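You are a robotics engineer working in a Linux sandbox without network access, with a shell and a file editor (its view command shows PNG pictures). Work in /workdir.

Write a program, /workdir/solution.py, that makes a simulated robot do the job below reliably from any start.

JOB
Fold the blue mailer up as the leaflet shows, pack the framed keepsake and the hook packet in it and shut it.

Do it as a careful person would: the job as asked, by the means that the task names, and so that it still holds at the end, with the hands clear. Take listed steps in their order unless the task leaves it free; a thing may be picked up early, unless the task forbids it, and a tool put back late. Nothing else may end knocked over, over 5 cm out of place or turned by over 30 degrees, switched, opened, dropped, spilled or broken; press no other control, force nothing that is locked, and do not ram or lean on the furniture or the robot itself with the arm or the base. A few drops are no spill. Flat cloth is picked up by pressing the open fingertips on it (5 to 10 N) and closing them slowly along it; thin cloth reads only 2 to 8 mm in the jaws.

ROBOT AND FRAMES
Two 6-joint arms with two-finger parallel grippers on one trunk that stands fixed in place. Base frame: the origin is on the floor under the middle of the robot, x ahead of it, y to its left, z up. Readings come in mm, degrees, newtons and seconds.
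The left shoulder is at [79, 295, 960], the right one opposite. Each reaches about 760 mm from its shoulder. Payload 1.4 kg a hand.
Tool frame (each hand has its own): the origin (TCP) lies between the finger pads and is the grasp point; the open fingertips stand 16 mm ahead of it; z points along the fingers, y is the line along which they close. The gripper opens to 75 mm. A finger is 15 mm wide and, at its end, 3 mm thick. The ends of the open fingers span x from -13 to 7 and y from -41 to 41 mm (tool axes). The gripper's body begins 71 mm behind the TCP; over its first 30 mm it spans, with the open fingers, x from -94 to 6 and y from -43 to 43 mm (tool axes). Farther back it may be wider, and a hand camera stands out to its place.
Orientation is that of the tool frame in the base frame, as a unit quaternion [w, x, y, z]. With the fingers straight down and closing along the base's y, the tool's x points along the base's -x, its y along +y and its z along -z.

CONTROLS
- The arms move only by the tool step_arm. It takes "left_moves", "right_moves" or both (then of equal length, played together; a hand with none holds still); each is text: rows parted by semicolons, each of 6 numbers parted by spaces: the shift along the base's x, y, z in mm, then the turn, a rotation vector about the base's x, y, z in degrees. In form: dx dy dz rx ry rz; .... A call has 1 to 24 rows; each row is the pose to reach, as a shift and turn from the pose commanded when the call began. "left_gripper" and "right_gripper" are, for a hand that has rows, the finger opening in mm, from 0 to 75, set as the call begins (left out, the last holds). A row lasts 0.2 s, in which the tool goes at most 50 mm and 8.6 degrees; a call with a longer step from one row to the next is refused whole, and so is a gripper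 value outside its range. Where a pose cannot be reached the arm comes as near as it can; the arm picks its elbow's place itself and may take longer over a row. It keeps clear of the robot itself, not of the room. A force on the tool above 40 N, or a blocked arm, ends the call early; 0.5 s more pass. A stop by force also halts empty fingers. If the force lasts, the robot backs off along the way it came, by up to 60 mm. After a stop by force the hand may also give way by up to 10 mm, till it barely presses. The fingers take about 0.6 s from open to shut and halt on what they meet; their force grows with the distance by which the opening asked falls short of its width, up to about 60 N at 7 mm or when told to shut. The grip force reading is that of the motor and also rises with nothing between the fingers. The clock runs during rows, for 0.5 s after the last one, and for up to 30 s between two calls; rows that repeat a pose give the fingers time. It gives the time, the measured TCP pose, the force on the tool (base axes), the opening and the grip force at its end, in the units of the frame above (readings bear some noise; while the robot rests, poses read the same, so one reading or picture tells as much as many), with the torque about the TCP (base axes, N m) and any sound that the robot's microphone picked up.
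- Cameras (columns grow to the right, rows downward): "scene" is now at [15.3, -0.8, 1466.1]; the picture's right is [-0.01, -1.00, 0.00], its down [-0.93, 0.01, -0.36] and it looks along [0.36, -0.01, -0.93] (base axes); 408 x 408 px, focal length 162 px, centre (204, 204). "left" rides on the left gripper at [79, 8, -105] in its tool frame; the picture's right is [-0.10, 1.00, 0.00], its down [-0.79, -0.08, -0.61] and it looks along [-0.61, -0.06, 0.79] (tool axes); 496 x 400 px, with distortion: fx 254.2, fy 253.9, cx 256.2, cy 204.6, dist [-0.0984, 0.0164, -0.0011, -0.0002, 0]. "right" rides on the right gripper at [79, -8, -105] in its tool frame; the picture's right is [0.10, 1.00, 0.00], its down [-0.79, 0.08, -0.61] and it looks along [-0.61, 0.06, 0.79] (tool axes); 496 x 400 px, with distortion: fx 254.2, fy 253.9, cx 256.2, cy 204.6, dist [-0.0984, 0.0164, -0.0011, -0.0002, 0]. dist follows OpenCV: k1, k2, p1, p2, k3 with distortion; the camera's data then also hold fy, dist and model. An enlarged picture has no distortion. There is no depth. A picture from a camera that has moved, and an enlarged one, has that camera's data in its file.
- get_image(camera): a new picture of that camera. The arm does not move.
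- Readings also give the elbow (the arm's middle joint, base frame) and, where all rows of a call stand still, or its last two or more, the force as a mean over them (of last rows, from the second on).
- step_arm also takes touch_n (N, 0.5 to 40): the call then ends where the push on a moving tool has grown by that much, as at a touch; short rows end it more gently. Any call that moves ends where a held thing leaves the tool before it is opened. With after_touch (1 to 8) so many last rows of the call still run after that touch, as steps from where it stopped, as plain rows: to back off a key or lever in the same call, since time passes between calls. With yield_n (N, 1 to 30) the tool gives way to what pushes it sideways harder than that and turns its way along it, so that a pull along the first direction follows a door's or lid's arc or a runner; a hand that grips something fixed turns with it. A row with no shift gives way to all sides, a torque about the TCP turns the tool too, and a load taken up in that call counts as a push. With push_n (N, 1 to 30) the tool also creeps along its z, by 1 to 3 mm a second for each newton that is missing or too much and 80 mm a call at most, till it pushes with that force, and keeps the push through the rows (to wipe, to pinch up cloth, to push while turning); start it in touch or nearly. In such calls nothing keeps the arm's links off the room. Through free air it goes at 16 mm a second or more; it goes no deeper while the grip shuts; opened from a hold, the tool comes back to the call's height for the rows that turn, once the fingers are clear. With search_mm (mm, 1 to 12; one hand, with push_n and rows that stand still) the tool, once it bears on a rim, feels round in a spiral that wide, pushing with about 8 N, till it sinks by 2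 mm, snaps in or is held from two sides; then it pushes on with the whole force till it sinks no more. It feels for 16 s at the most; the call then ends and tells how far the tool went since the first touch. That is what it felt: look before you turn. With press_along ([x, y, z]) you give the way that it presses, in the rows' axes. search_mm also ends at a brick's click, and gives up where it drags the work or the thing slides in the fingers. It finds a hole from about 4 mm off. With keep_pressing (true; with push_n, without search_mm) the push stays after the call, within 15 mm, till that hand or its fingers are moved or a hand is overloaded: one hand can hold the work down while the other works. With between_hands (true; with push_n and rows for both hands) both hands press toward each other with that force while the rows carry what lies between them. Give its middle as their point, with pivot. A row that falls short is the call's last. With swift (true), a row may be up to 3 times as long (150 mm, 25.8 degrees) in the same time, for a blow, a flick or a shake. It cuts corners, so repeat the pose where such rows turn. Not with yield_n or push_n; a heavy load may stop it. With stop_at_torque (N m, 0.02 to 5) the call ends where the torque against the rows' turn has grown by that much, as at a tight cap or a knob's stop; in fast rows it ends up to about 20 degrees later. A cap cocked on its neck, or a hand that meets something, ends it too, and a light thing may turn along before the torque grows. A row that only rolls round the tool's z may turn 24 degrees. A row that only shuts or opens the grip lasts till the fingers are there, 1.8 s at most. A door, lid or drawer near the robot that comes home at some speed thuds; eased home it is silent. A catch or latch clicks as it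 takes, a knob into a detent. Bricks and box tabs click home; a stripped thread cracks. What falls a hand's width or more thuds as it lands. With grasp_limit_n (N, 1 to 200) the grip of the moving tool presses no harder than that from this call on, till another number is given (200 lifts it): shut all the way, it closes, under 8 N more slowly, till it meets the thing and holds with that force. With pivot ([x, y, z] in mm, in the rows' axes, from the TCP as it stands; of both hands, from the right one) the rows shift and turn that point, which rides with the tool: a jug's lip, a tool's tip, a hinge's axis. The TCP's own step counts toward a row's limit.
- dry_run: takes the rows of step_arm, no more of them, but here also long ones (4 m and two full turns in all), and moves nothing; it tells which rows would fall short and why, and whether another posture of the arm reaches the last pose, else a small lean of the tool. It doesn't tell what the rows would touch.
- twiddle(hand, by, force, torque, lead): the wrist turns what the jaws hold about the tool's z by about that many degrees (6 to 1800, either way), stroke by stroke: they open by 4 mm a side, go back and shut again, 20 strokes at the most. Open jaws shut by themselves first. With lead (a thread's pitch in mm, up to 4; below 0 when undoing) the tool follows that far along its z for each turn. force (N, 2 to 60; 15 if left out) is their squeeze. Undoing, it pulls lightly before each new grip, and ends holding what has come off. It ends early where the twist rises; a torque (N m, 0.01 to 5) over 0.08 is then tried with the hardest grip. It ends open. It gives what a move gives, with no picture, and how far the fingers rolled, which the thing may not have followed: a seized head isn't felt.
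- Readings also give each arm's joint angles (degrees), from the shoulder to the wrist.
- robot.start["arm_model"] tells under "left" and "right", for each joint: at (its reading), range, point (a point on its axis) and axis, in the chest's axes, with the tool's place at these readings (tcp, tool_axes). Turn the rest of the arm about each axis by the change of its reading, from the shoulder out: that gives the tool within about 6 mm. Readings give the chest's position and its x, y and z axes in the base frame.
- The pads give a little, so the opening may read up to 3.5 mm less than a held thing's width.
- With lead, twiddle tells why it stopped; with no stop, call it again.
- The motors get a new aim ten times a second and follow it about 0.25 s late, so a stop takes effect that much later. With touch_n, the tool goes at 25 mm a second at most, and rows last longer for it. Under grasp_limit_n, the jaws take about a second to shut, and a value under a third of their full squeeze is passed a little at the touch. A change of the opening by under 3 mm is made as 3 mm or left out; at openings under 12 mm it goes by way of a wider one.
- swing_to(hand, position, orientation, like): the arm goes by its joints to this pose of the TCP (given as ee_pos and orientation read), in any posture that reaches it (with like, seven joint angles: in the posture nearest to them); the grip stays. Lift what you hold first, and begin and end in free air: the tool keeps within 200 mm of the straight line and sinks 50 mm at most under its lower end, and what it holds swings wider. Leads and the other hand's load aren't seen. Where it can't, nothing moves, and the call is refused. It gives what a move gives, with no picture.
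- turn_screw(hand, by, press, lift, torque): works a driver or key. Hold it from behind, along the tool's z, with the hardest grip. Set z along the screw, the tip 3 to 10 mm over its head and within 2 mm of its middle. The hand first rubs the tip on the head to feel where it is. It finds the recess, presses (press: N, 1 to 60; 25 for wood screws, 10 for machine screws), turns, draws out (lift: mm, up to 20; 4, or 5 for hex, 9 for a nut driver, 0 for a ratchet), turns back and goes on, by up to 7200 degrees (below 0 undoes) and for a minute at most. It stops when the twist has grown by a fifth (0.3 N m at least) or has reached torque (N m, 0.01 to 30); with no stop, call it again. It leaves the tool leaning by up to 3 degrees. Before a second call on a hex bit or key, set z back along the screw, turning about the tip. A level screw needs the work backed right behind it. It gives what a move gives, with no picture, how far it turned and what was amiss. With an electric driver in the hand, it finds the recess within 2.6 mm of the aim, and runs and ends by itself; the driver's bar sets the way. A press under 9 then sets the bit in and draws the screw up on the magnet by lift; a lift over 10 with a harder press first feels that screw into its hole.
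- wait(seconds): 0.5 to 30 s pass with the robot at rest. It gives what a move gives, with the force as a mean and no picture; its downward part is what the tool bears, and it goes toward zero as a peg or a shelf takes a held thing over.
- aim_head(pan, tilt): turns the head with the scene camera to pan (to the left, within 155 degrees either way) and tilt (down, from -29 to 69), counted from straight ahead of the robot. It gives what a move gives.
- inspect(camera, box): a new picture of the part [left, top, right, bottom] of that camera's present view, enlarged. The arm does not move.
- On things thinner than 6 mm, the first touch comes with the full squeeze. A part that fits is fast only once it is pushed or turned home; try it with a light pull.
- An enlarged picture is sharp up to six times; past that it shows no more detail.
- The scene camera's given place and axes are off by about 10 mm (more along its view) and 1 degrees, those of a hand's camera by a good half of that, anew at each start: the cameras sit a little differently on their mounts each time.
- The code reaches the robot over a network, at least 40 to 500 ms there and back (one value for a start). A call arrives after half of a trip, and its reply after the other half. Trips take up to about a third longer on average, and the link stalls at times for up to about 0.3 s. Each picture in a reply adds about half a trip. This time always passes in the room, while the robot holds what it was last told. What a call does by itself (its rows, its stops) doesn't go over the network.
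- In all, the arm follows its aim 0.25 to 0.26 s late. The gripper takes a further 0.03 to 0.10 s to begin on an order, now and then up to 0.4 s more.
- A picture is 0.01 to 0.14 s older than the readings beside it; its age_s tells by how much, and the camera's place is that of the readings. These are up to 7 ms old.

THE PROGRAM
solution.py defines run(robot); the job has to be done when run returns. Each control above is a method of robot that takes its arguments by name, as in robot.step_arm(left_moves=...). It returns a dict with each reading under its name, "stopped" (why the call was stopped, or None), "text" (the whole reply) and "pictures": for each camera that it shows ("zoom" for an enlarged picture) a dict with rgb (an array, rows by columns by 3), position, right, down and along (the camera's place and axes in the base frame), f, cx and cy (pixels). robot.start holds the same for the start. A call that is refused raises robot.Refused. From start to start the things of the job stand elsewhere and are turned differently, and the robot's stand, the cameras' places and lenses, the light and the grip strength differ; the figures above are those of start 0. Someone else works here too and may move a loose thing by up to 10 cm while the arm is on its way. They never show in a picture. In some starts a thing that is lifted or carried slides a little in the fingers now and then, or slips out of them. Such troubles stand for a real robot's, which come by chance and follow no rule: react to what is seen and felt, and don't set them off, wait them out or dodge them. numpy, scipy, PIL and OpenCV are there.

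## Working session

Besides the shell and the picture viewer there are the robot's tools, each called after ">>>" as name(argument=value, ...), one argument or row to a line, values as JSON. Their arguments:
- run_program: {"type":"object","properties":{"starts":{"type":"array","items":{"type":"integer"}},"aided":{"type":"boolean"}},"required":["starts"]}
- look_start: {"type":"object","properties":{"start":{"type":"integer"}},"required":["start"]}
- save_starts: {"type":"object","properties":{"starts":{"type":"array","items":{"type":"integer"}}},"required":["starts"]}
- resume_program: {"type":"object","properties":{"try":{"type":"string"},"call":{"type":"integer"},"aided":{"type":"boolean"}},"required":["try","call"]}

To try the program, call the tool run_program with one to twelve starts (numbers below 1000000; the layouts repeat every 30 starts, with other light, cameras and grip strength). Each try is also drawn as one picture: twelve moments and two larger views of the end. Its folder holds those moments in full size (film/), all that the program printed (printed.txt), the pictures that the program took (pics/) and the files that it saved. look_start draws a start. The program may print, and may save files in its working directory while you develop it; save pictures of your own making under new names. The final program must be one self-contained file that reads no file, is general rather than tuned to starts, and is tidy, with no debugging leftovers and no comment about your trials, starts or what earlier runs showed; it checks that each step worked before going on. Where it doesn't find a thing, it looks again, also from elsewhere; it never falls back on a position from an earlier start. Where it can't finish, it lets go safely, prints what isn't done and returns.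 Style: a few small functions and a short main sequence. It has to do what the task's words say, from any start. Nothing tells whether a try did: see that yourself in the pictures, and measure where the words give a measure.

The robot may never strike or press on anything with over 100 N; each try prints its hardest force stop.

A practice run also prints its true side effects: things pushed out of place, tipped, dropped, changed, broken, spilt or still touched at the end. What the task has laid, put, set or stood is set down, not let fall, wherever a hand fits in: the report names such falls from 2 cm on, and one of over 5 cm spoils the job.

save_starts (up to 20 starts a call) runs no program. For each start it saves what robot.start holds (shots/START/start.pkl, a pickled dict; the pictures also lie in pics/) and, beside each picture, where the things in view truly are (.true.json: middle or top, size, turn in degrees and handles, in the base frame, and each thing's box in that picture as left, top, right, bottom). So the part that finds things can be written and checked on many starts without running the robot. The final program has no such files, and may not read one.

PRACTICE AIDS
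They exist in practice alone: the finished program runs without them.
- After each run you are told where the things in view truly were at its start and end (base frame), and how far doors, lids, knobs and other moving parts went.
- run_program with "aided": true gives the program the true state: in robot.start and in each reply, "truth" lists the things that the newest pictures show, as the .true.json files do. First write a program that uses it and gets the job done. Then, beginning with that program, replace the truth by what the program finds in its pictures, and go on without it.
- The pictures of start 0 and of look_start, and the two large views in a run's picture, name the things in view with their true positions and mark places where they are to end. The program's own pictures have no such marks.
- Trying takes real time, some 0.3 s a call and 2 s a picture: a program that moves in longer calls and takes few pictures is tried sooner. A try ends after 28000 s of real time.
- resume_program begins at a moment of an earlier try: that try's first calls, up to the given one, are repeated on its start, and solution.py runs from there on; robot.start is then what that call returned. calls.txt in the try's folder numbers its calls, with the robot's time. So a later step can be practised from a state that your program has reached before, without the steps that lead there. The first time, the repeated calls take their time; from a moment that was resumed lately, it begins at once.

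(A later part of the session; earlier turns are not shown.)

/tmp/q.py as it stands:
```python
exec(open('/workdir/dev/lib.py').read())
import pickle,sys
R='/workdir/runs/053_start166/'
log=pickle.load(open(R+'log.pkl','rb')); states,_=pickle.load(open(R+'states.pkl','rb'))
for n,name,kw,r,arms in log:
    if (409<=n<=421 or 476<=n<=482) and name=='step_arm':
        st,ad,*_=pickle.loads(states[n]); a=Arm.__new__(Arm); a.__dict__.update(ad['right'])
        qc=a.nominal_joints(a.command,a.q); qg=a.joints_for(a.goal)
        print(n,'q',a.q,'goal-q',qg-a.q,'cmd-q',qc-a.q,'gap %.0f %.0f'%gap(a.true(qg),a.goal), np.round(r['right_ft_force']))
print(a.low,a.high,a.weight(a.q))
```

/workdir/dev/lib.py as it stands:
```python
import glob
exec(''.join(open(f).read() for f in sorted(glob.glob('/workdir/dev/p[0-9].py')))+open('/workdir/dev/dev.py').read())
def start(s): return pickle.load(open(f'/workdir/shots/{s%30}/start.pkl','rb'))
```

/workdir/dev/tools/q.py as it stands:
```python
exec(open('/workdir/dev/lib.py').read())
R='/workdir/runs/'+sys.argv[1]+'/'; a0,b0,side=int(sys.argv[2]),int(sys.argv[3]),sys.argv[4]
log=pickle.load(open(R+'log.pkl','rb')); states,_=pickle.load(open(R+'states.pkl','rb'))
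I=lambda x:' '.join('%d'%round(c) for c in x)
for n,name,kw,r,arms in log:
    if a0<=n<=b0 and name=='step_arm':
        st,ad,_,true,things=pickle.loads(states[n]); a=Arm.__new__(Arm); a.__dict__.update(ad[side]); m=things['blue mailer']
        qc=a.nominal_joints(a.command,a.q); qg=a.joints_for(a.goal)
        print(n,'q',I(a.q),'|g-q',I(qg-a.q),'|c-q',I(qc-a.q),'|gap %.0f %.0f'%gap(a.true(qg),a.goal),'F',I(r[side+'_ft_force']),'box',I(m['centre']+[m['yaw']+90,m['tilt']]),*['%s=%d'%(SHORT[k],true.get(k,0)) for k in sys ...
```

```bash
cd /workdir/dev && wc -l p*.py && cat p6.py && cat p9.py
```

```text
  102 p0.py
  262 p1.py
   69 p2.py
  214 p3.py
  200 p4.py
  107 p5.py
  131 p6.py
  117 p7.py
  322 p8.py
  119 p9.py
   20 plan.py
 1663 total


# ---------------------------------------------------------------- front and back walls

def by_front(rig, out, up, tilt, pitch=25, finger=0.0, side='left'):
    """A hand closing along u and tilted toward the lid, with a point between its fingertips so far from the front crease."""
    s = SIDES[side]
    return tool(rig, (-61.5 - out, 45 * s, CARD / 2 + up), rot(y=tilt) @ hand(-90 * s, 0, pitch), CORNER + (0, finger, 0))


def prise_front(rig):
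    """Lever the flat front wall up by its edge with one finger, while the other presses on the floor."""
    def at(tilt, opening, height=0.0):
        return by_front(rig, -10, CARD / 2 + felt + height, tilt, finger=opening / 2)

    def pressing(force, opening=0.0):
        return {'left': np.r_[0, 0, -force, rig.box[:3, 1] * force * opening / 2]}

    arm, felt = rig.arms['left'], 0.0
    come(rig, 'left')
    rig.move(left=[at(-3, 75, 110), at(-3, 75, 8)], grip={'left': 75}, pace=40, grasp_limit_n=200)
    rig.settle('left', within=2)
    confirm(rig)
    rig.move(left=at(-3, 75, -3), pace=4)
    felt = np.clip((arm.true() - at(-3, 75))[2, 3], 0, 3)
    rig.move(left=at(-3, 75), push=pressing(23), rows=4)
    rig.move(left=at(-3, 68), grip={'left': 0}, push=pressing(23), grasp_limit_n=18, hold=4)
    most = next((tilt for tilt in range(48, 36, -2) if arm.joints_for(at(tilt, 57))[3] < arm.high[3] - 6), 36)
    for tilt, last in ((most - 12, False), (most, True)):
        rig.move(left=at(tilt, 57), push=pressing(23, 57), pace=32, ease=last, hold=12 * last)
        if arm.opening < 50:
            break
    for opening in np.linspace(max(arm.opening, 0), 74, 4):
        rig.move(left=at(tilt, opening), grip={'left': opening}, push=pressing(6, opening), grasp_limit_n=200, rows=2)
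    rig.move(left=at(tilt, 74, 12))
    rig.move(left=[by_front(rig, 62, 50, 0, finger=-35), by_front(rig, 62, 120, 0, finger=-35)])


def raise_front(rig):
    """Push the front wall up by its edge with one finger, and on over so far that it stays standing."""
    def behind(angle, out, up):
        return by_front(rig, 60 * cosd(angle) + out, 60 * sind(angle) + up, 0, 42, -35)

    def resisting(angle, reach):
        return rig.box[:3, :3] @ (sind(angle), 0, cosd(angle)) * (1.4 * angle + 36) / reach

    def on_face(angle, opening=40):
        T = by_front(rig, 44 * cosd(angle) + 2 * sind(angle), 44 * sind(angle) - 2 * cosd(angle), 0, 42, -opening / 2)
        return T, opening, resisting(angle, 44)

    rest = rig.angles['front']
    under = max(3 - 60 * sind(rest), -22)
    come(rig, 'left')
    rig.move(left=[behind(rest, 8, 90), behind(rest, 8, 25)], grip={'left': 70}, pace=40, grasp_limit_n=200)
    hold_down(rig, 'right', (30, -62), hand(35, 0, 20), 25, 30)
    rig.move(left=[behind(rest, 8, under), behind(rest, -2, under)], pace=10)
    for angle in (45, 65):
        if angle > rest:
            rig.move(left=behind(angle, -3, under), push={'left': resisting(angle, 60)}, pace=6)
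    stages = [on_face(88, 70), on_face(100, 55)] + [on_face(angle) for angle in (115, 130, 142, 150, 151, 152)]
    rig.force_through('left', stages, most=4, pace=6)
    rig.call('wait', seconds=7)
    rig.move(left=[on_face(angle)[0] for angle in (130, 105, 78)] + [raised(on_face(78)[0], 70)])
    stand_back(rig, 'right')
    rig.move(left=aside(rig, 'left'), pace=40)


def grab_front(rig, side='left', pitch=15):
    """Pinch the standing front wall.  Returns the hand's pose in the mailer's frame."""
    angle = rig.angles['front']
    grasp = by_front(rig, 38 * cosd(angle), 38 * sind(angle), angle - 90, pitch, side=side)
    come(rig, side)
    rig.move(grip={side: 36}, pace=40, grasp_limit_n=200, **{side: [raised(grasp, 90), raised(grasp, 32)]})
    rig.settle(side, within=2)
    confirm(rig)
    rig.move(pace=12, **{side: grasp})
    pinch(rig, side)
    return inv(rig.box) @ grasp


def let_go_front(rig, side='left'):
    rig.move(grip={side: 30}, hold=2)
    rig.move(pace=30, **{side: [raised(rig.arms[side].goal, 90), aside(rig, side)]})


def carry(rig, target):
    """Slide the mailer to a pose by its standing front wall."""
    rig.move(left=target @ grab_front(rig), pace=12, hold=1)
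    let_go_front(rig)


def rolled(rig, edge, angle):
    """The mailer's pose when it is tipped sideways about the line v = edge."""
    return rig.box @ about(np.array([0, edge, 0.0]), (-np.sign(edge), 0, 0), angle)


def raise_back(rig):
    """Lift the blank's right side, pinch the back wall's right ear and fold the wall over by it."""
    def on_ear(box, back, ear, out=0, slant=24):
        along, across = np.array([-sind(slant), cosd(slant), 0]), np.array([-cosd(slant), -sind(slant), 0])
        grasp = pose(np.array([across, np.cross(along, across), along]).T, (101.5, -132, 0) - out * along)
        return panel_frames(box, {'back': back, 'right back ear': ear})['right back ear'] @ grasp

    def tipped(angle, turn=0):
        return rig.box @ pose(rot(z=turn)) @ about(np.array([-61.5, 0, 0]), (0, -1, 0), angle)

    rest = rig.angles['back']
    turn, ear = np.interp(rest, (0, 50), (-9, 0)), np.interp(rest, (0, 50), (18, 0))
    grasp, lifted = grab_front(rig, pitch=25), tipped(0, turn) @ inv(rig.box) @ rolled(rig, 164, 13)
    come(rig, 'right')
    rig.move(left=lifted @ grasp, right=raised(on_ear(lifted, rest, ear, 90), 40), grip={'right': 66}, pace=30)
    rig.move(right=on_ear(lifted, rest, ear, 60))
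    rig.settle('right', within=2)
    rig.move(right=on_ear(lifted, rest, ear), pace=12)
    try:
        pinch(rig, 'right')
    except Mishap:
        rig.move(right=on_ear(lifted, rest, ear, 90), grip={'right': 30})
        rig.move(left=rig.box @ grasp)
        raise
    let_go_front(rig)
    park(rig, 'left')
    stages = ((22, -8, 10, 25), (22, -5, 25, 18), (20, -2, 50, 8), (20, 0, 75, 0), (16, 0, 100, -8), (12, 0, 127, -15), (10, 0, 153, -18))
    for tip, turn, back, ear in stages:
        if back > rest:
            load = (1.4 * back + 36) * np.r_[0, 0, -1 / 123, -rig.box[:3, 1]]
            rig.move(right=on_ear(tipped(tip, turn), back, ear), push={'right': load}, pace=12)
    rig.call('wait', seconds=9)
    rig.move(right=on_ear(tipped(5), 124, -17))
    rig.move(grip={'right': 60}, hold=1)
    rig.move(right=[on_ear(rig.box, 88, -4, out, 36) for out in (25, 85)] + [aside(rig, 'right')])


# ---------------------------------------------------------------- the job

BLANK_PLACE, WORK_PLACE, BOX_PLACE = (385, 90), (395, 90), (400, 60)


def both(*names):
    return [f'{side} {name}' for side in SIDES for name in names]


def position(rig, ideal):
    """Bring the mailer to where both arms can work on it."""
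    target, standing = best_place(rig, ideal), rig.angles['front'] > 60
    for _ in range(4):
        off = np.abs(place_of(rig.box) - place_of(target))
        if (off < ((12, 22, 4) if standing else (16, 28, 9))).all() and rig.box[0, 3] > rig.edge + 78:
            return
        try:
            (carry if standing else slide)(rig, target)
            rig.box = target
        except Mishap as mishap:
            print('Trying again:', mishap)
            withdraw(rig)
        look(rig, {})


def achieve(rig, what, step, done, free, *outcomes, place=WORK_PLACE, tries=4):
    """Repeat a step, looking at the mailer after each go, until it is done."""
    for _ in range(tries):
        if done():
            return
        if place:
            position(rig, place)
        try:
            step(rig)
        except Mishap as mishap:
            print('Trying again:', mishap)
            withdraw(rig)
        look(rig, free() if callable(free) else free, *outcomes)
    if not done():
        raise GiveUp(what)


def folded(rig, least, *names):
    return lambda: min(rig.angles[name] for name in names) >= least


def get_ready(rig):
    """Calibrate on the blank and slide it into place; if that is far off, calibrate there again."""
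    for _ in range(2):
        calibrate(rig)
        survey(rig)
        found = rig.box
        position(rig, BLANK_PLACE)
        if gap(found, rig.box)[0] < 60:
            return


def fold_walls(rig):
    def front(rig):
        (prise_front if rig.angles['front'] < 18 else raise_front)(rig)

    ears = both('front ear', 'back ear')
    achieve(rig, 'raising the front wall', front, folded(rig, 80, 'front'), creases('front'), {'front': 25}, {'front': 84},
            place=BLANK_PLACE, tries=7)
    achieve(rig, 'raising the back wall', raise_back, folded(rig, 80, 'back'), creases('back', 'front', 'lid', *ears), {'back': 84},
            place=BLANK_PLACE)
    for side in ('right', 'left'):
        pair = [name for name in ears if side in name]
        achieve(rig, f'folding the {side} ears in', lambda rig: fold_ears(rig, side), folded(rig, EAR_IN, *pair),
                creases('back', 'front', *pair), dict.fromkeys(pair, 86))


def fold_sides(rig):
    achieve(rig, 'raising the side walls', bend_sides, folded(rig, 15, *both('outer')), creases('back', 'front', *both('outer')),
            dict.fromkeys(both('outer'), 22))
    for side in ('right', 'left'):
        chain, clicks = [f'{side} {name}' for name in ('outer', 'rim', 'inner')], rig.clicks + 2
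        achieve(rig, f'locking the {side} wall', lambda rig: lock_side(rig, side, clicks), lambda: rig.clicks >= clicks,
                lambda: creases('lid') if rig.clicks >= clicks else creases('back', 'front', *chain), dict(zip(chain, (88, 60, 80))), tries=3)


def pack(rig):
    packed = {}

    def pack_next(rig):
        found = {name: locate(rig, name) for name in GOODS}
        packed.update({name: T for name, T in found.items() if is_packed(rig, T)})
        for name, T in found.items():
            if T is not None and not is_packed(rig, T):
                packed.pop(name, None)
                return put_in(rig, name, T, free_slot(rig, name, packed))

    achieve(rig, 'packing the goods', pack_next, lambda: len(packed) == len(GOODS), creases('lid'), tries=9)


def close(rig):
    survey(rig)
    for side in ('right', 'left'):
        wing = f'{side} wing'
        achieve(rig, f'folding the {wing} in', lambda rig: fold_wing(rig, side), folded(rig, 87, wing), creases('lid', 'tuck', wing),
                {wing: 93}, place=BOX_PLACE)
    achieve(rig, 'creasing the tuck flap', crease_tuck, folded(rig, 45, 'tuck'), creases('lid', 'tuck'), {'tuck': 62}, place=BOX_PLACE)
    achieve(rig, 'shutting the lid', shut_lid, lambda: lid_is_shut(rig), {'lid': (-10, 92), 'tuck': (50, 95)}, {'lid': 90, 'tuck': 90},
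            {'lid': 48, 'tuck': 70}, place=None)


def run(robot):
    rig = Rig(robot)
    try:
        get_ready(rig)
        fold_walls(rig)
        fold_sides(rig)
        pack(rig)
        close(rig)
    except (GiveUp, robot.Refused) as reason:
        print('The job is not done; it failed at:', reason)
        withdraw(rig)
```

```bash
cd /workdir/dev && cat fin.sh mk.sh e40.py && python3 tools/q.py 063_start240 160 185 left front
```

```text
#!/bin/bash
cd /workdir/dev; cat p[0-9].py > ../solution.py; python3 -m py_compile ../solution.py; wc -l ../solution.py
#!/bin/bash
cd /workdir/dev; cat p[0-9].py dev.py "$@" > ../solution.py; python3 -m py_compile ../solution.py
def main(robot): job(robot)
160 q 1 11 141 29 47 -88 |g-q 0 0 0 0 0 0 |c-q 0 1 1 -1 -1 -1 |gap 0 0 F 0 1 1 box 380 167 742 1 0 F=22
161 q 1 11 141 30 47 -88 |g-q 0 0 0 0 0 0 |c-q 0 1 1 -1 -1 -1 |gap 0 0 F 0 1 2 box 380 167 742 1 0 F=22
162 q 1 11 141 30 47 -88 |g-q 0 0 0 0 0 0 |c-q 0 1 1 -1 -1 -1 |gap 0 0 F 0 0 3 box 380 167 742 1 0 F=22
164 q 1 11 141 30 47 -88 |g-q 0 0 0 0 0 0 |c-q 0 1 1 -1 -1 -1 |gap 0 0 F 0 1 2 box 380 167 742 1 0 F=22
165 q 1 11 141 30 47 -88 |g-q 0 0 0 0 0 0 |c-q 0 1 1 -1 -1 -1 |gap 0 0 F -1 -1 3 box 380 167 742 1 0 F=22
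166 q 1 11 141 30 47 -88 |g-q 0 0 0 0 0 0 |c-q 0 1 1 -1 -1 -1 |gap 0 0 F -1 0 3 box 380 167 742 1 0 F=22
168 q 1 11 141 30 47 -88 |g-q 0 0 0 0 0 0 |c-q 0 1 1 -1 -1 -1 |gap 0 0 F -1 1 3 box 379 167 741 1 0 F=22
169 q 1 11 141 30 47 -88 |g-q 0 0 0 0 0 0 |c-q 0 1 1 -1 -1 -1 |gap 0 0 F 0 2 3 box 379 167 741 1 0 F=22
170 q 1 22 142 18 47 -88 |g-q 0 0 0 0 0 0 |c-q 0 1 -1 0 -1 -1 |gap 0 0 F -4 1 3 box 379 167 741 1 0 F=22
171 q 0 20 137 27 47 -88 |g-q 0 0 0 -2 0 0 |c-q 0 -2 -2 -2 0 -1 |gap 0 0 F -3 1 -5 box 380 167 741 1 0 F=33
172 q 0 21 132 33 47 -88 |g-q 0 0 0 -3 0 0 |c-q -1 0 -2 -5 0 -1 |gap 0 0 F -10 0 1 box 380 167 741 1 0 F=49
173 q 0 22 127 37 47 -88 |g-q 0 0 0 -4 0 0 |c-q -1 0 -2 -8 -1 -2 |gap 0 0 F -9 0 3 box 380 167 741 1 0 F=70
174 q 0 23 125 32 46 -88 |g-q 0 0 1 1 1 0 |c-q 0 0 -2 -6 0 -2 |gap 0 0 F -10 -1 4 box 380 167 741 1 0 F=106
175 q 0 24 125 31 47 -88 |g-q 0 0 0 2 0 0 |c-q 0 1 -1 -5 2 -2 |gap 0 0 F -8 -1 2 box 380 167 741 0 0 F=121
176 q 0 26 123 31 47 -88 |g-q 0 0 0 2 0 -1 |c-q 0 1 -1 -3 3 -1 |gap 0 0 F -6 -1 5 box 380 167 741 0 0 F=134
177 q 0 28 121 32 47 -88 |g-q 0 0 1 0 0 0 |c-q 0 2 0 -3 3 -1 |gap 0 0 F -7 -1 9 box 380 167 741 0 0 F=137
178 q 0 29 120 33 47 -88 |g-q 0 0 1 -1 0 0 |c-q 0 2 0 -4 4 -1 |gap 0 0 F -6 -1 12 box 380 167 741 0 0 F=141
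179 q 0 30 121 33 47 -88 |g-q 0 0 -1 -1 0 0 |c-q 0 2 1 -4 5 -1 |gap 0 0 F -2 1 9 box 380 167 741 0 0 F=138
180 q 0 30 121 33 47 -88 |g-q 0 0 0 -2 0 0 |c-q 0 2 -1 -6 4 -1 |gap 0 0 F -8 -1 7 box 380 167 741 0 0 F=137
182 q 1 8 125 48 49 -87 |g-q 0 0 0 0 -2 -1 |c-q 0 -1 -1 1 -1 0 |gap 0 0 F 0 1 -3 box 380 167 741 0 0 F=79
183 q 1 8 125 48 49 -87 |g-q 0 0 0 0 -2 -1 |c-q 0 -1 -1 1 -1 0 |gap 0 0 F 1 1 -4 box 380 167 741 0 0 F=79
184 q 1 8 125 48 49 -87 |g-q 0 0 0 0 -2 -1 |c-q 0 -1 -1 1 -1 0 |gap 0 0 F 0 1 -3 box 380 167 741 0 0 F=79
185 q 1 8 125 48 49 -87 |g-q 0 0 0 0 -2 -1 |c-q 0 -1 -1 1 -1 0 |gap 0 0 F -1 1 -2 box 380 167 741 0 0 F=79
```

```bash
cd /workdir/dev && cat p0.py p1.py
```

```text
"""Fold the blue roll-end mailer, pack the keepsake and the hook packet, and shut the lid.

Lengths are in mm, angles in degrees, forces in N.  The mailer's own frame has its origin on the table under the middle
of the floor panel, u (x) toward the lid and v (y) to the left.
"""
import re

import cv2
import numpy as np
from scipy import ndimage, stats
from scipy.optimize import least_squares, minimize
from scipy.spatial.transform import Rotation

TABLE = 740.0
SIDES = {'left': 1, 'right': -1}
DOWN = np.diag([-1.0, 1.0, -1.0])
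TIP = np.array([-1.0, 0.0, 16.0])


class GiveUp(Exception):
    """The job cannot be finished."""


class Mishap(Exception):
    """A step went wrong and has to be begun again."""


# ---------------------------------------------------------------- geometry

def rot(x=0.0, y=0.0, z=0.0):
    return cv2.Rodrigues(np.radians(np.array([x, y, z], float)))[0]


def turn_of(R):
    return Rotation.from_matrix(R).as_rotvec(degrees=True)


def pose(R=np.eye(3), p=(0, 0, 0)):
    T = np.eye(4)
    T[:3, :3], T[:3, 3] = R, p
    return T


def apply(T, points):
    return np.asarray(points, float) @ T[:3, :3].T + T[:3, 3]


def inv(T):
    return pose(T[:3, :3].T, -T[:3, :3].T @ T[:3, 3])


def about(point, axis, angle):
    R = rot(*np.multiply(axis, angle))
    return pose(R, point - R @ point)


def flat_pose(x, y, yaw):
    return pose(rot(z=yaw), (x, y, TABLE))


def place_of(T):
    """x, y and yaw of a pose."""
    return np.r_[T[:2, 3], np.degrees(np.arctan2(T[1, 0], T[0, 0]))]


def nudge(x):
    """A small pose change from three shifts and three turns."""
    return pose(rot(*x[3:6]), x[:3])


def square(R):
    U, _, V = np.linalg.svd(R)
    return U @ V


def unit(v):
    return np.asarray(v, float) / np.linalg.norm(v)


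def sind(a):
    return np.sin(np.radians(a))


def cosd(a):
    return np.cos(np.radians(a))


def between(A, B, t):
    """The tool pose a share t of the way from A to B, with the fingertips on a straight line."""
    R = rot(*turn_of(B[:3, :3] @ A[:3, :3].T) * t) @ A[:3, :3]
    return pose(R, (1 - t) * apply(A, TIP) + t * apply(B, TIP) - R @ TIP)


def gap(A, B):
    """Distance of the fingertips and angle between two tool poses."""
    return np.linalg.norm(apply(A, TIP) - apply(B, TIP)), np.linalg.norm(turn_of(A[:3, :3] @ B[:3, :3].T))


def read_pose(reading, side):
    w, x, y, z = reading[side + '_orientation']
    return pose(Rotation.from_quat([x, y, z, w]).as_matrix(), reading[side + '_ee_pos'])


# ---------------------------------------------------------------- arms

JOINTS = [0, 1, 3, 4, 5, 6]
LINK_KG = np.array([0, 1.47, 0.98, 0.47, 0.4, 0.7])
SAG = np.array([0, 0.075, 0.05, 0.2, 0.15, 0])            # degrees per N m of weight
PLAY = np.array([0, 0, 0, 0.12, 0.08, 0.2])               # degrees, taken up by the weight
STIFFNESS = np.array([1.4, 1.4, 1.4, 0.19, 0.19, 0.19])   # N m per degree
FRICTION = np.array([0.22, 0.2, 0.78, 0.7, 0.72, 0.65])   # degrees by which a moving joint trails
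DRAG = np.array([0, 0.11, 0, 0, 0, 0])                    # and more of them per N m of weight
DROOP = np.array([0, -0.2, -0.1, 0, 0, 0])
SLOWNESS = np.array([0, 0, 0, 0.6, 0.6, 0.6])             # rows by which a joint lags behind the others
EASING = (1.25, 0.7, 0.35, 0.12, 0)                       # rows' worth of way that is left as a move slows down


class Arm:
    """Kinematics of one arm: as the motors report it, and as calibrated."""

    def __init__(self, start, side):
        model = start['arm_model'][side]
        chest = pose(square(np.array(start['chest axes']).T), start['chest position'])
        self.side = side
        self.zero = np.array(model['at'])[JOINTS]
        self.low, self.high = np.array(model['range'])[JOINTS].T
        self.points = apply(chest, np.array(model['point'])[JOINTS])
        self.axes = np.array([chest[:3, :3] @ unit(model['axis'][j]) for j in JOINTS])
        self.tool = chest @ pose(square(np.array(model['tool_axes']).T), model['tcp'])
        self.offset, self.stand, self.mount = np.zeros(6), np.eye(4), np.eye(4)
        self.heading, self.surplus = np.zeros(6), np.zeros(6)
        self.q, self.command, self.goal, self.push = self.zero, self.tool, self.tool, np.zeros(6)
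        self.opening, self.command_known = start[side + '_opening'], True

    def chain(self, q):
        """Nominal tool pose, and a point on and the direction of each joint axis."""
        T, points, axes = np.eye(4), [], []
        for point, axis, angle in zip(self.points, self.axes, q - self.zero):
            points.append(apply(T, point))
            axes.append(T[:3, :3] @ axis)
            T = T @ about(point, axis, angle)
        return T @ self.tool, np.array(points), np.array(axes)

    def weight(self, q):
        """The torque of the arm's own weight on each joint."""
        T, p, axes = self.chain(q)
        centres = np.array([p[0], (p[1] + p[2]) / 2, (p[2] + p[3]) / 2, p[4], p[5], apply(T, (-40, 0, -85))])
        lever = np.array([LINK_KG[j:] @ (centres[j:] - p[j]) for j in range(6)])
        return (axes * np.cross(lever, (0, 0, -9.81e-3))).sum(1)

    def sag(self, q):
        torque = self.weight(q)
        return SAG * torque + PLAY * np.tanh(torque / [0.03, 0.03, 0.03, 0.03, 0.03, 0.002])

    def true(self, q=None):
        q = self.q if q is None else q
        return self.stand @ self.chain(q + self.offset + self.sag(q))[0]

    def jacobian(self, q):
        """Nominal tool pose; fingertip shift (mm) and tool turn (degrees) per degree of each joint."""
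        T, points, axes = self.chain(q)
        return T, np.vstack([np.radians(np.cross(axes, apply(T, TIP) - points)).T, axes.T])

    def nominal_joints(self, T, q, shift=0.0, margin=0.0):
        """Joint angles for a pose.  Out of reach, the fingertips keep their place and the orientation gives way."""
        low, high = self.low + margin, self.high - margin
        low[2] += 8 * margin   # a straight elbow may flip over
        weight = np.array([1, 1, 1, 0.15, 0.15, 0.15])
        q = np.clip(q, low, high)
        for _ in range(60):
            A, J = self.jacobian(q + shift)
            error = weight * np.r_[apply(T, TIP) - apply(A, TIP), turn_of(T[:3, :3] @ A[:3, :3].T)]
            J = weight[:, None] * J
            for _ in range(3):
                step = np.linalg.solve(J.T @ J + (2e-4 + 3e-3 * np.linalg.norm(error)) * np.eye(6), J.T @ error)
                stuck = ((q <= low) & (step < 0)) | ((q >= high) & (step > 0))
                if not stuck.any():
                    break
                J[:, stuck] = 0
            size = np.abs(step).max()
            q = np.clip(q + step * min(1, 15 / (size + 1e-9)), low, high)
            if size < 0.01:
                break
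        return q

    def joints_for(self, T, q=None):
        """Motor angles that put the true tool at T."""
        q = self.q if q is None else q
        for _ in range(2):
            q = self.nominal_joints(inv(self.stand) @ T, q, self.offset + self.sag(q), margin=3.0)
        return q

    def update(self, reading):
        self.q = self.nominal_joints(read_pose(reading, self.side), np.array(reading[self.side + '_joint angles'])[JOINTS])
        self.opening = reading[self.side + '_opening']

    def lead(self, q):
        """Degrees by which each joint's command has to run ahead against its friction."""
        return self.heading * (FRICTION + DRAG * np.abs(self.weight(q))) + DROOP + self.surplus

    def make_up(self):
        """Add to the lead, for a short way, what the free arm has fallen short of its goal."""
        miss = self.joints_for(self.goal) - self.q
        self.surplus = np.clip(self.surplus + 0.8 * miss * (miss * self.heading > 0), -1.2, 1.2)

    def lack(self):
        """The further force at the fingertips that would bring them to their goal."""
        J = self.jacobian(self.q)[1][:3]
        softness = np.degrees(J / STIFFNESS @ J.T) / 1000
        return np.linalg.solve(softness + 0.3 * np.eye(3), apply(self.goal, TIP) - apply(self.true(), TIP))

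    def commands(self, path, push):
        """Poses to command so that the soft, sticky joints follow the path, with a force and moment at the fingertips."""
        joints, out = [self.q], []
        for T in path:
            joints.append(self.joints_for(T, joints[-1]))
        last = self.q
        for q, ahead, force in zip(joints[1:], joints[2:] + joints[-1:], push):
            give = self.jacobian(q)[1].T @ np.r_[np.degrees(force[:3]), force[3:]] / 1000 * (1 / STIFFNESS + SAG)
            moving = np.abs(q - last) > 0.08
            self.surplus *= np.where(moving, (np.sign(q - last) == self.heading) * np.exp(-np.abs(q - last) / 6), 1)
            self.heading, last = np.where(moving, np.sign(q - last), self.heading), np.where(moving, q, last)
            q = q + give + self.lead(q) + SLOWNESS * (ahead - q)
            out.append(self.chain(np.clip(q, self.low + 0.3, self.high - 0.3))[0])
        return out

    def rows(self, poses):
        """The text that commands these poses."""
        moves = [np.r_[T[:3, 3] - self.command[:3, 3], turn_of(T[:3, :3] @ self.command[:3, :3].T)] for T in poses]
        return '; '.join(' '.join('%.3f' % x for x in move) for move in moves)


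class Rig:
    """The robot: both arms, the cameras and what is known of the mailer."""

    def __init__(self, robot):
        self.robot = robot
        self.reading = robot.start
        self.arms = {side: Arm(robot.start, side) for side in SIDES}
        for arm in self.arms.values():
            arm.update(robot.start)
            arm.command = arm.goal = read_pose(robot.start, arm.side)
        self.whole, self.head_fix = None, np.eye(4)   # the scene camera's full view and the correction of its pose
        self.edge, self.room = None, None             # the table's front edge and the map of free room on it
        self.box, self.angles = None, dict.fromkeys(PANELS, 0.0)
        self.clicks = 0
        self.taken_at = None                          # where the right hand picked up what it holds

    def call(self, name, **arguments):
        reply = getattr(self.robot, name)(**arguments)
        if 'left_ee_pos' in reply:
            self.reading = reply
            self.clicks += reply['text'].count('click')
            for arm in self.arms.values():
                arm.update(reply)
        return reply

    def send(self, commands, carrying=False, **options):
        """Play commanded poses, split into rows of a length that is allowed."""
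        rows = {side: [] for side in commands}
        last = {side: self.arms[side].command for side in commands}
        for step in zip(*commands.values()):
            step = dict(zip(commands, step))
            sizes = [max(np.linalg.norm(T[:3, 3] - last[s][:3, 3]) / 44, gap(T, last[s])[1] / 8) for s, T in step.items()]
            count = int(max(sizes)) + 1
            for side, T in step.items():
                rows[side] += [between(last[side], T, (i + 1) / count) for i in range(count)]
            last = step
        done, count = 0, len(rows[side])
        while done < count:
            for side, poses in rows.items():
                arm, poses = self.arms[side], poses[done:done + 24]
                options[side + '_moves'] = arm.rows(poses)
                arm.command = poses[-1]
            reply = self.call('step_arm', **options)
            if reply['stopped'] or 'out of reach' in reply['text']:
                row = re.search(r'row (\d+).*left the tool', reply['stopped'] or '')
                go_on = bool(row) and not carrying
                self.recover(SIDES if reply['stopped'] else rows, rows, go_on)
                if not go_on:
                    return False
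                rest = {side: poses[min(done + int(row[1]), count - 1):] for side, poses in rows.items()}
                return self.send(rest, **{key: value for key, value in options.items() if not key.endswith('_moves')})
            done += 24
        return True

    def recover(self, sides, moving, go_on):
        """After a stop, make the places where the hands rest their commanded poses, and renew any pressure."""
        pressing = {side: self.arms[side].command for side in sides if side not in moving and self.arms[side].push.any()}
        for side in sides:
            arm = self.arms[side]
            arm.command = read_pose(self.reading, side)
            if side in moving and not go_on:
                arm.goal, arm.push = arm.true(), np.zeros(6)
            try:
                self.call('swing_to', hand=side, position=self.reading[side + '_ee_pos'],
                          orientation=self.reading[side + '_orientation'], like=self.reading[side + '_joint angles'])
                arm.command_known = True
            except self.robot.Refused:
                arm.command_known = False
        if pressing:
            self.send({side: [between(self.arms[side].command, T, t) for t in np.linspace(0.1, 1, 10)]
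                       for side, T in pressing.items()}, carrying=True)

    def move(self, left=None, right=None, pace=20, grip=None, push=None, hold=0, rows=1, ease=True, **options):
        """Take one or both tools through true poses, by at most `pace` mm a row.

        grip and push map a side to its finger opening and to the force that it is to exert.
        """
        ways = {side: way if isinstance(way, list) else [way]
                for side, way in (('left', left), ('right', right)) if way is not None}
        for side, opening in (grip or {}).items():
            options[side + '_gripper'] = opening
            ways.setdefault(side, [self.arms[side].goal])
        legs = max(len(way) for way in ways.values())
        ways = {side: [self.arms[side].goal] + way + way[-1:] * (legs - len(way)) for side, way in ways.items()}
        counts = [int(max(max(d / pace, a / pace * 5) for d, a in (gap(w[i], w[i + 1]) for w in ways.values()))) + 1
                  for i in range(legs)]
        counts[-1] += max(0, rows - sum(counts))
        shares = [np.arange(1, n + 1) / n for n in counts]
        if ease:
            shares[-1] = np.r_[shares[-1][:-2], [1 - rest / counts[-1] for rest in EASING if rest < counts[-1]]]
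        commands = {}
        for side, way in ways.items():
            arm = self.arms[side]
            path = [between(way[i], way[i + 1], t) for i in range(legs) for t in shares[i]]
            force = np.r_[(push or {}).get(side, ()), np.zeros(6)][:6]
            commands[side] = arm.commands(path, np.linspace(np.r_[arm.push, 0, 0, 0][:6], force, len(path) + 1)[1:])
            commands[side] += commands[side][-1:] * hold
            arm.goal, arm.push = way[-1], force
        return self.send(commands, **options)

    def force_through(self, side, stages, most=6, **options):
        """Follow stages of (pose, opening, expected force), correcting the force by what the fingertips are off."""
        arm, extra = self.arms[side], np.zeros(3)
        for T, opening, force in stages:
            self.move(grip={side: opening}, push={side: force + extra}, **{side: T}, **options)
            if gap(arm.true(), T)[0] > 24:
                raise Mishap(f'the {side} hand was held up')
            extra = np.clip(extra + 0.7 * arm.lack() * (1, 0.3, 1), -most, most)

    def settle(self, *sides, within=1.0):
        """Bring free hands right onto their goals."""
        self.call('wait', seconds=0.5)
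        for _ in range(3):
            off = {side: arm.goal for side in sides for arm in [self.arms[side]] if gap(arm.true(), arm.goal)[0] > within}
            if not off:
                return
            for side in off:
                self.arms[side].make_up()
            self.move(hold=2, **off)

    def swing(self, **targets):
        """Go to joint angles in free air."""
        count = int(max(np.abs(q - self.arms[side].q).max() for side, q in targets.items()) / 7) + 1
        commands = {}
        for side, q in targets.items():
            arm = self.arms[side]
            arm.heading, arm.surplus = np.sign(q - arm.q), np.zeros(6)
            commands[side] = [arm.chain(arm.q + (q - arm.q) * (i + 1) / count + arm.lead(q))[0] for i in range(count)]
            arm.goal = arm.true(q)
        self.send(commands)
        self.recover([side for side in targets if not self.arms[side].command_known], targets, False)
```

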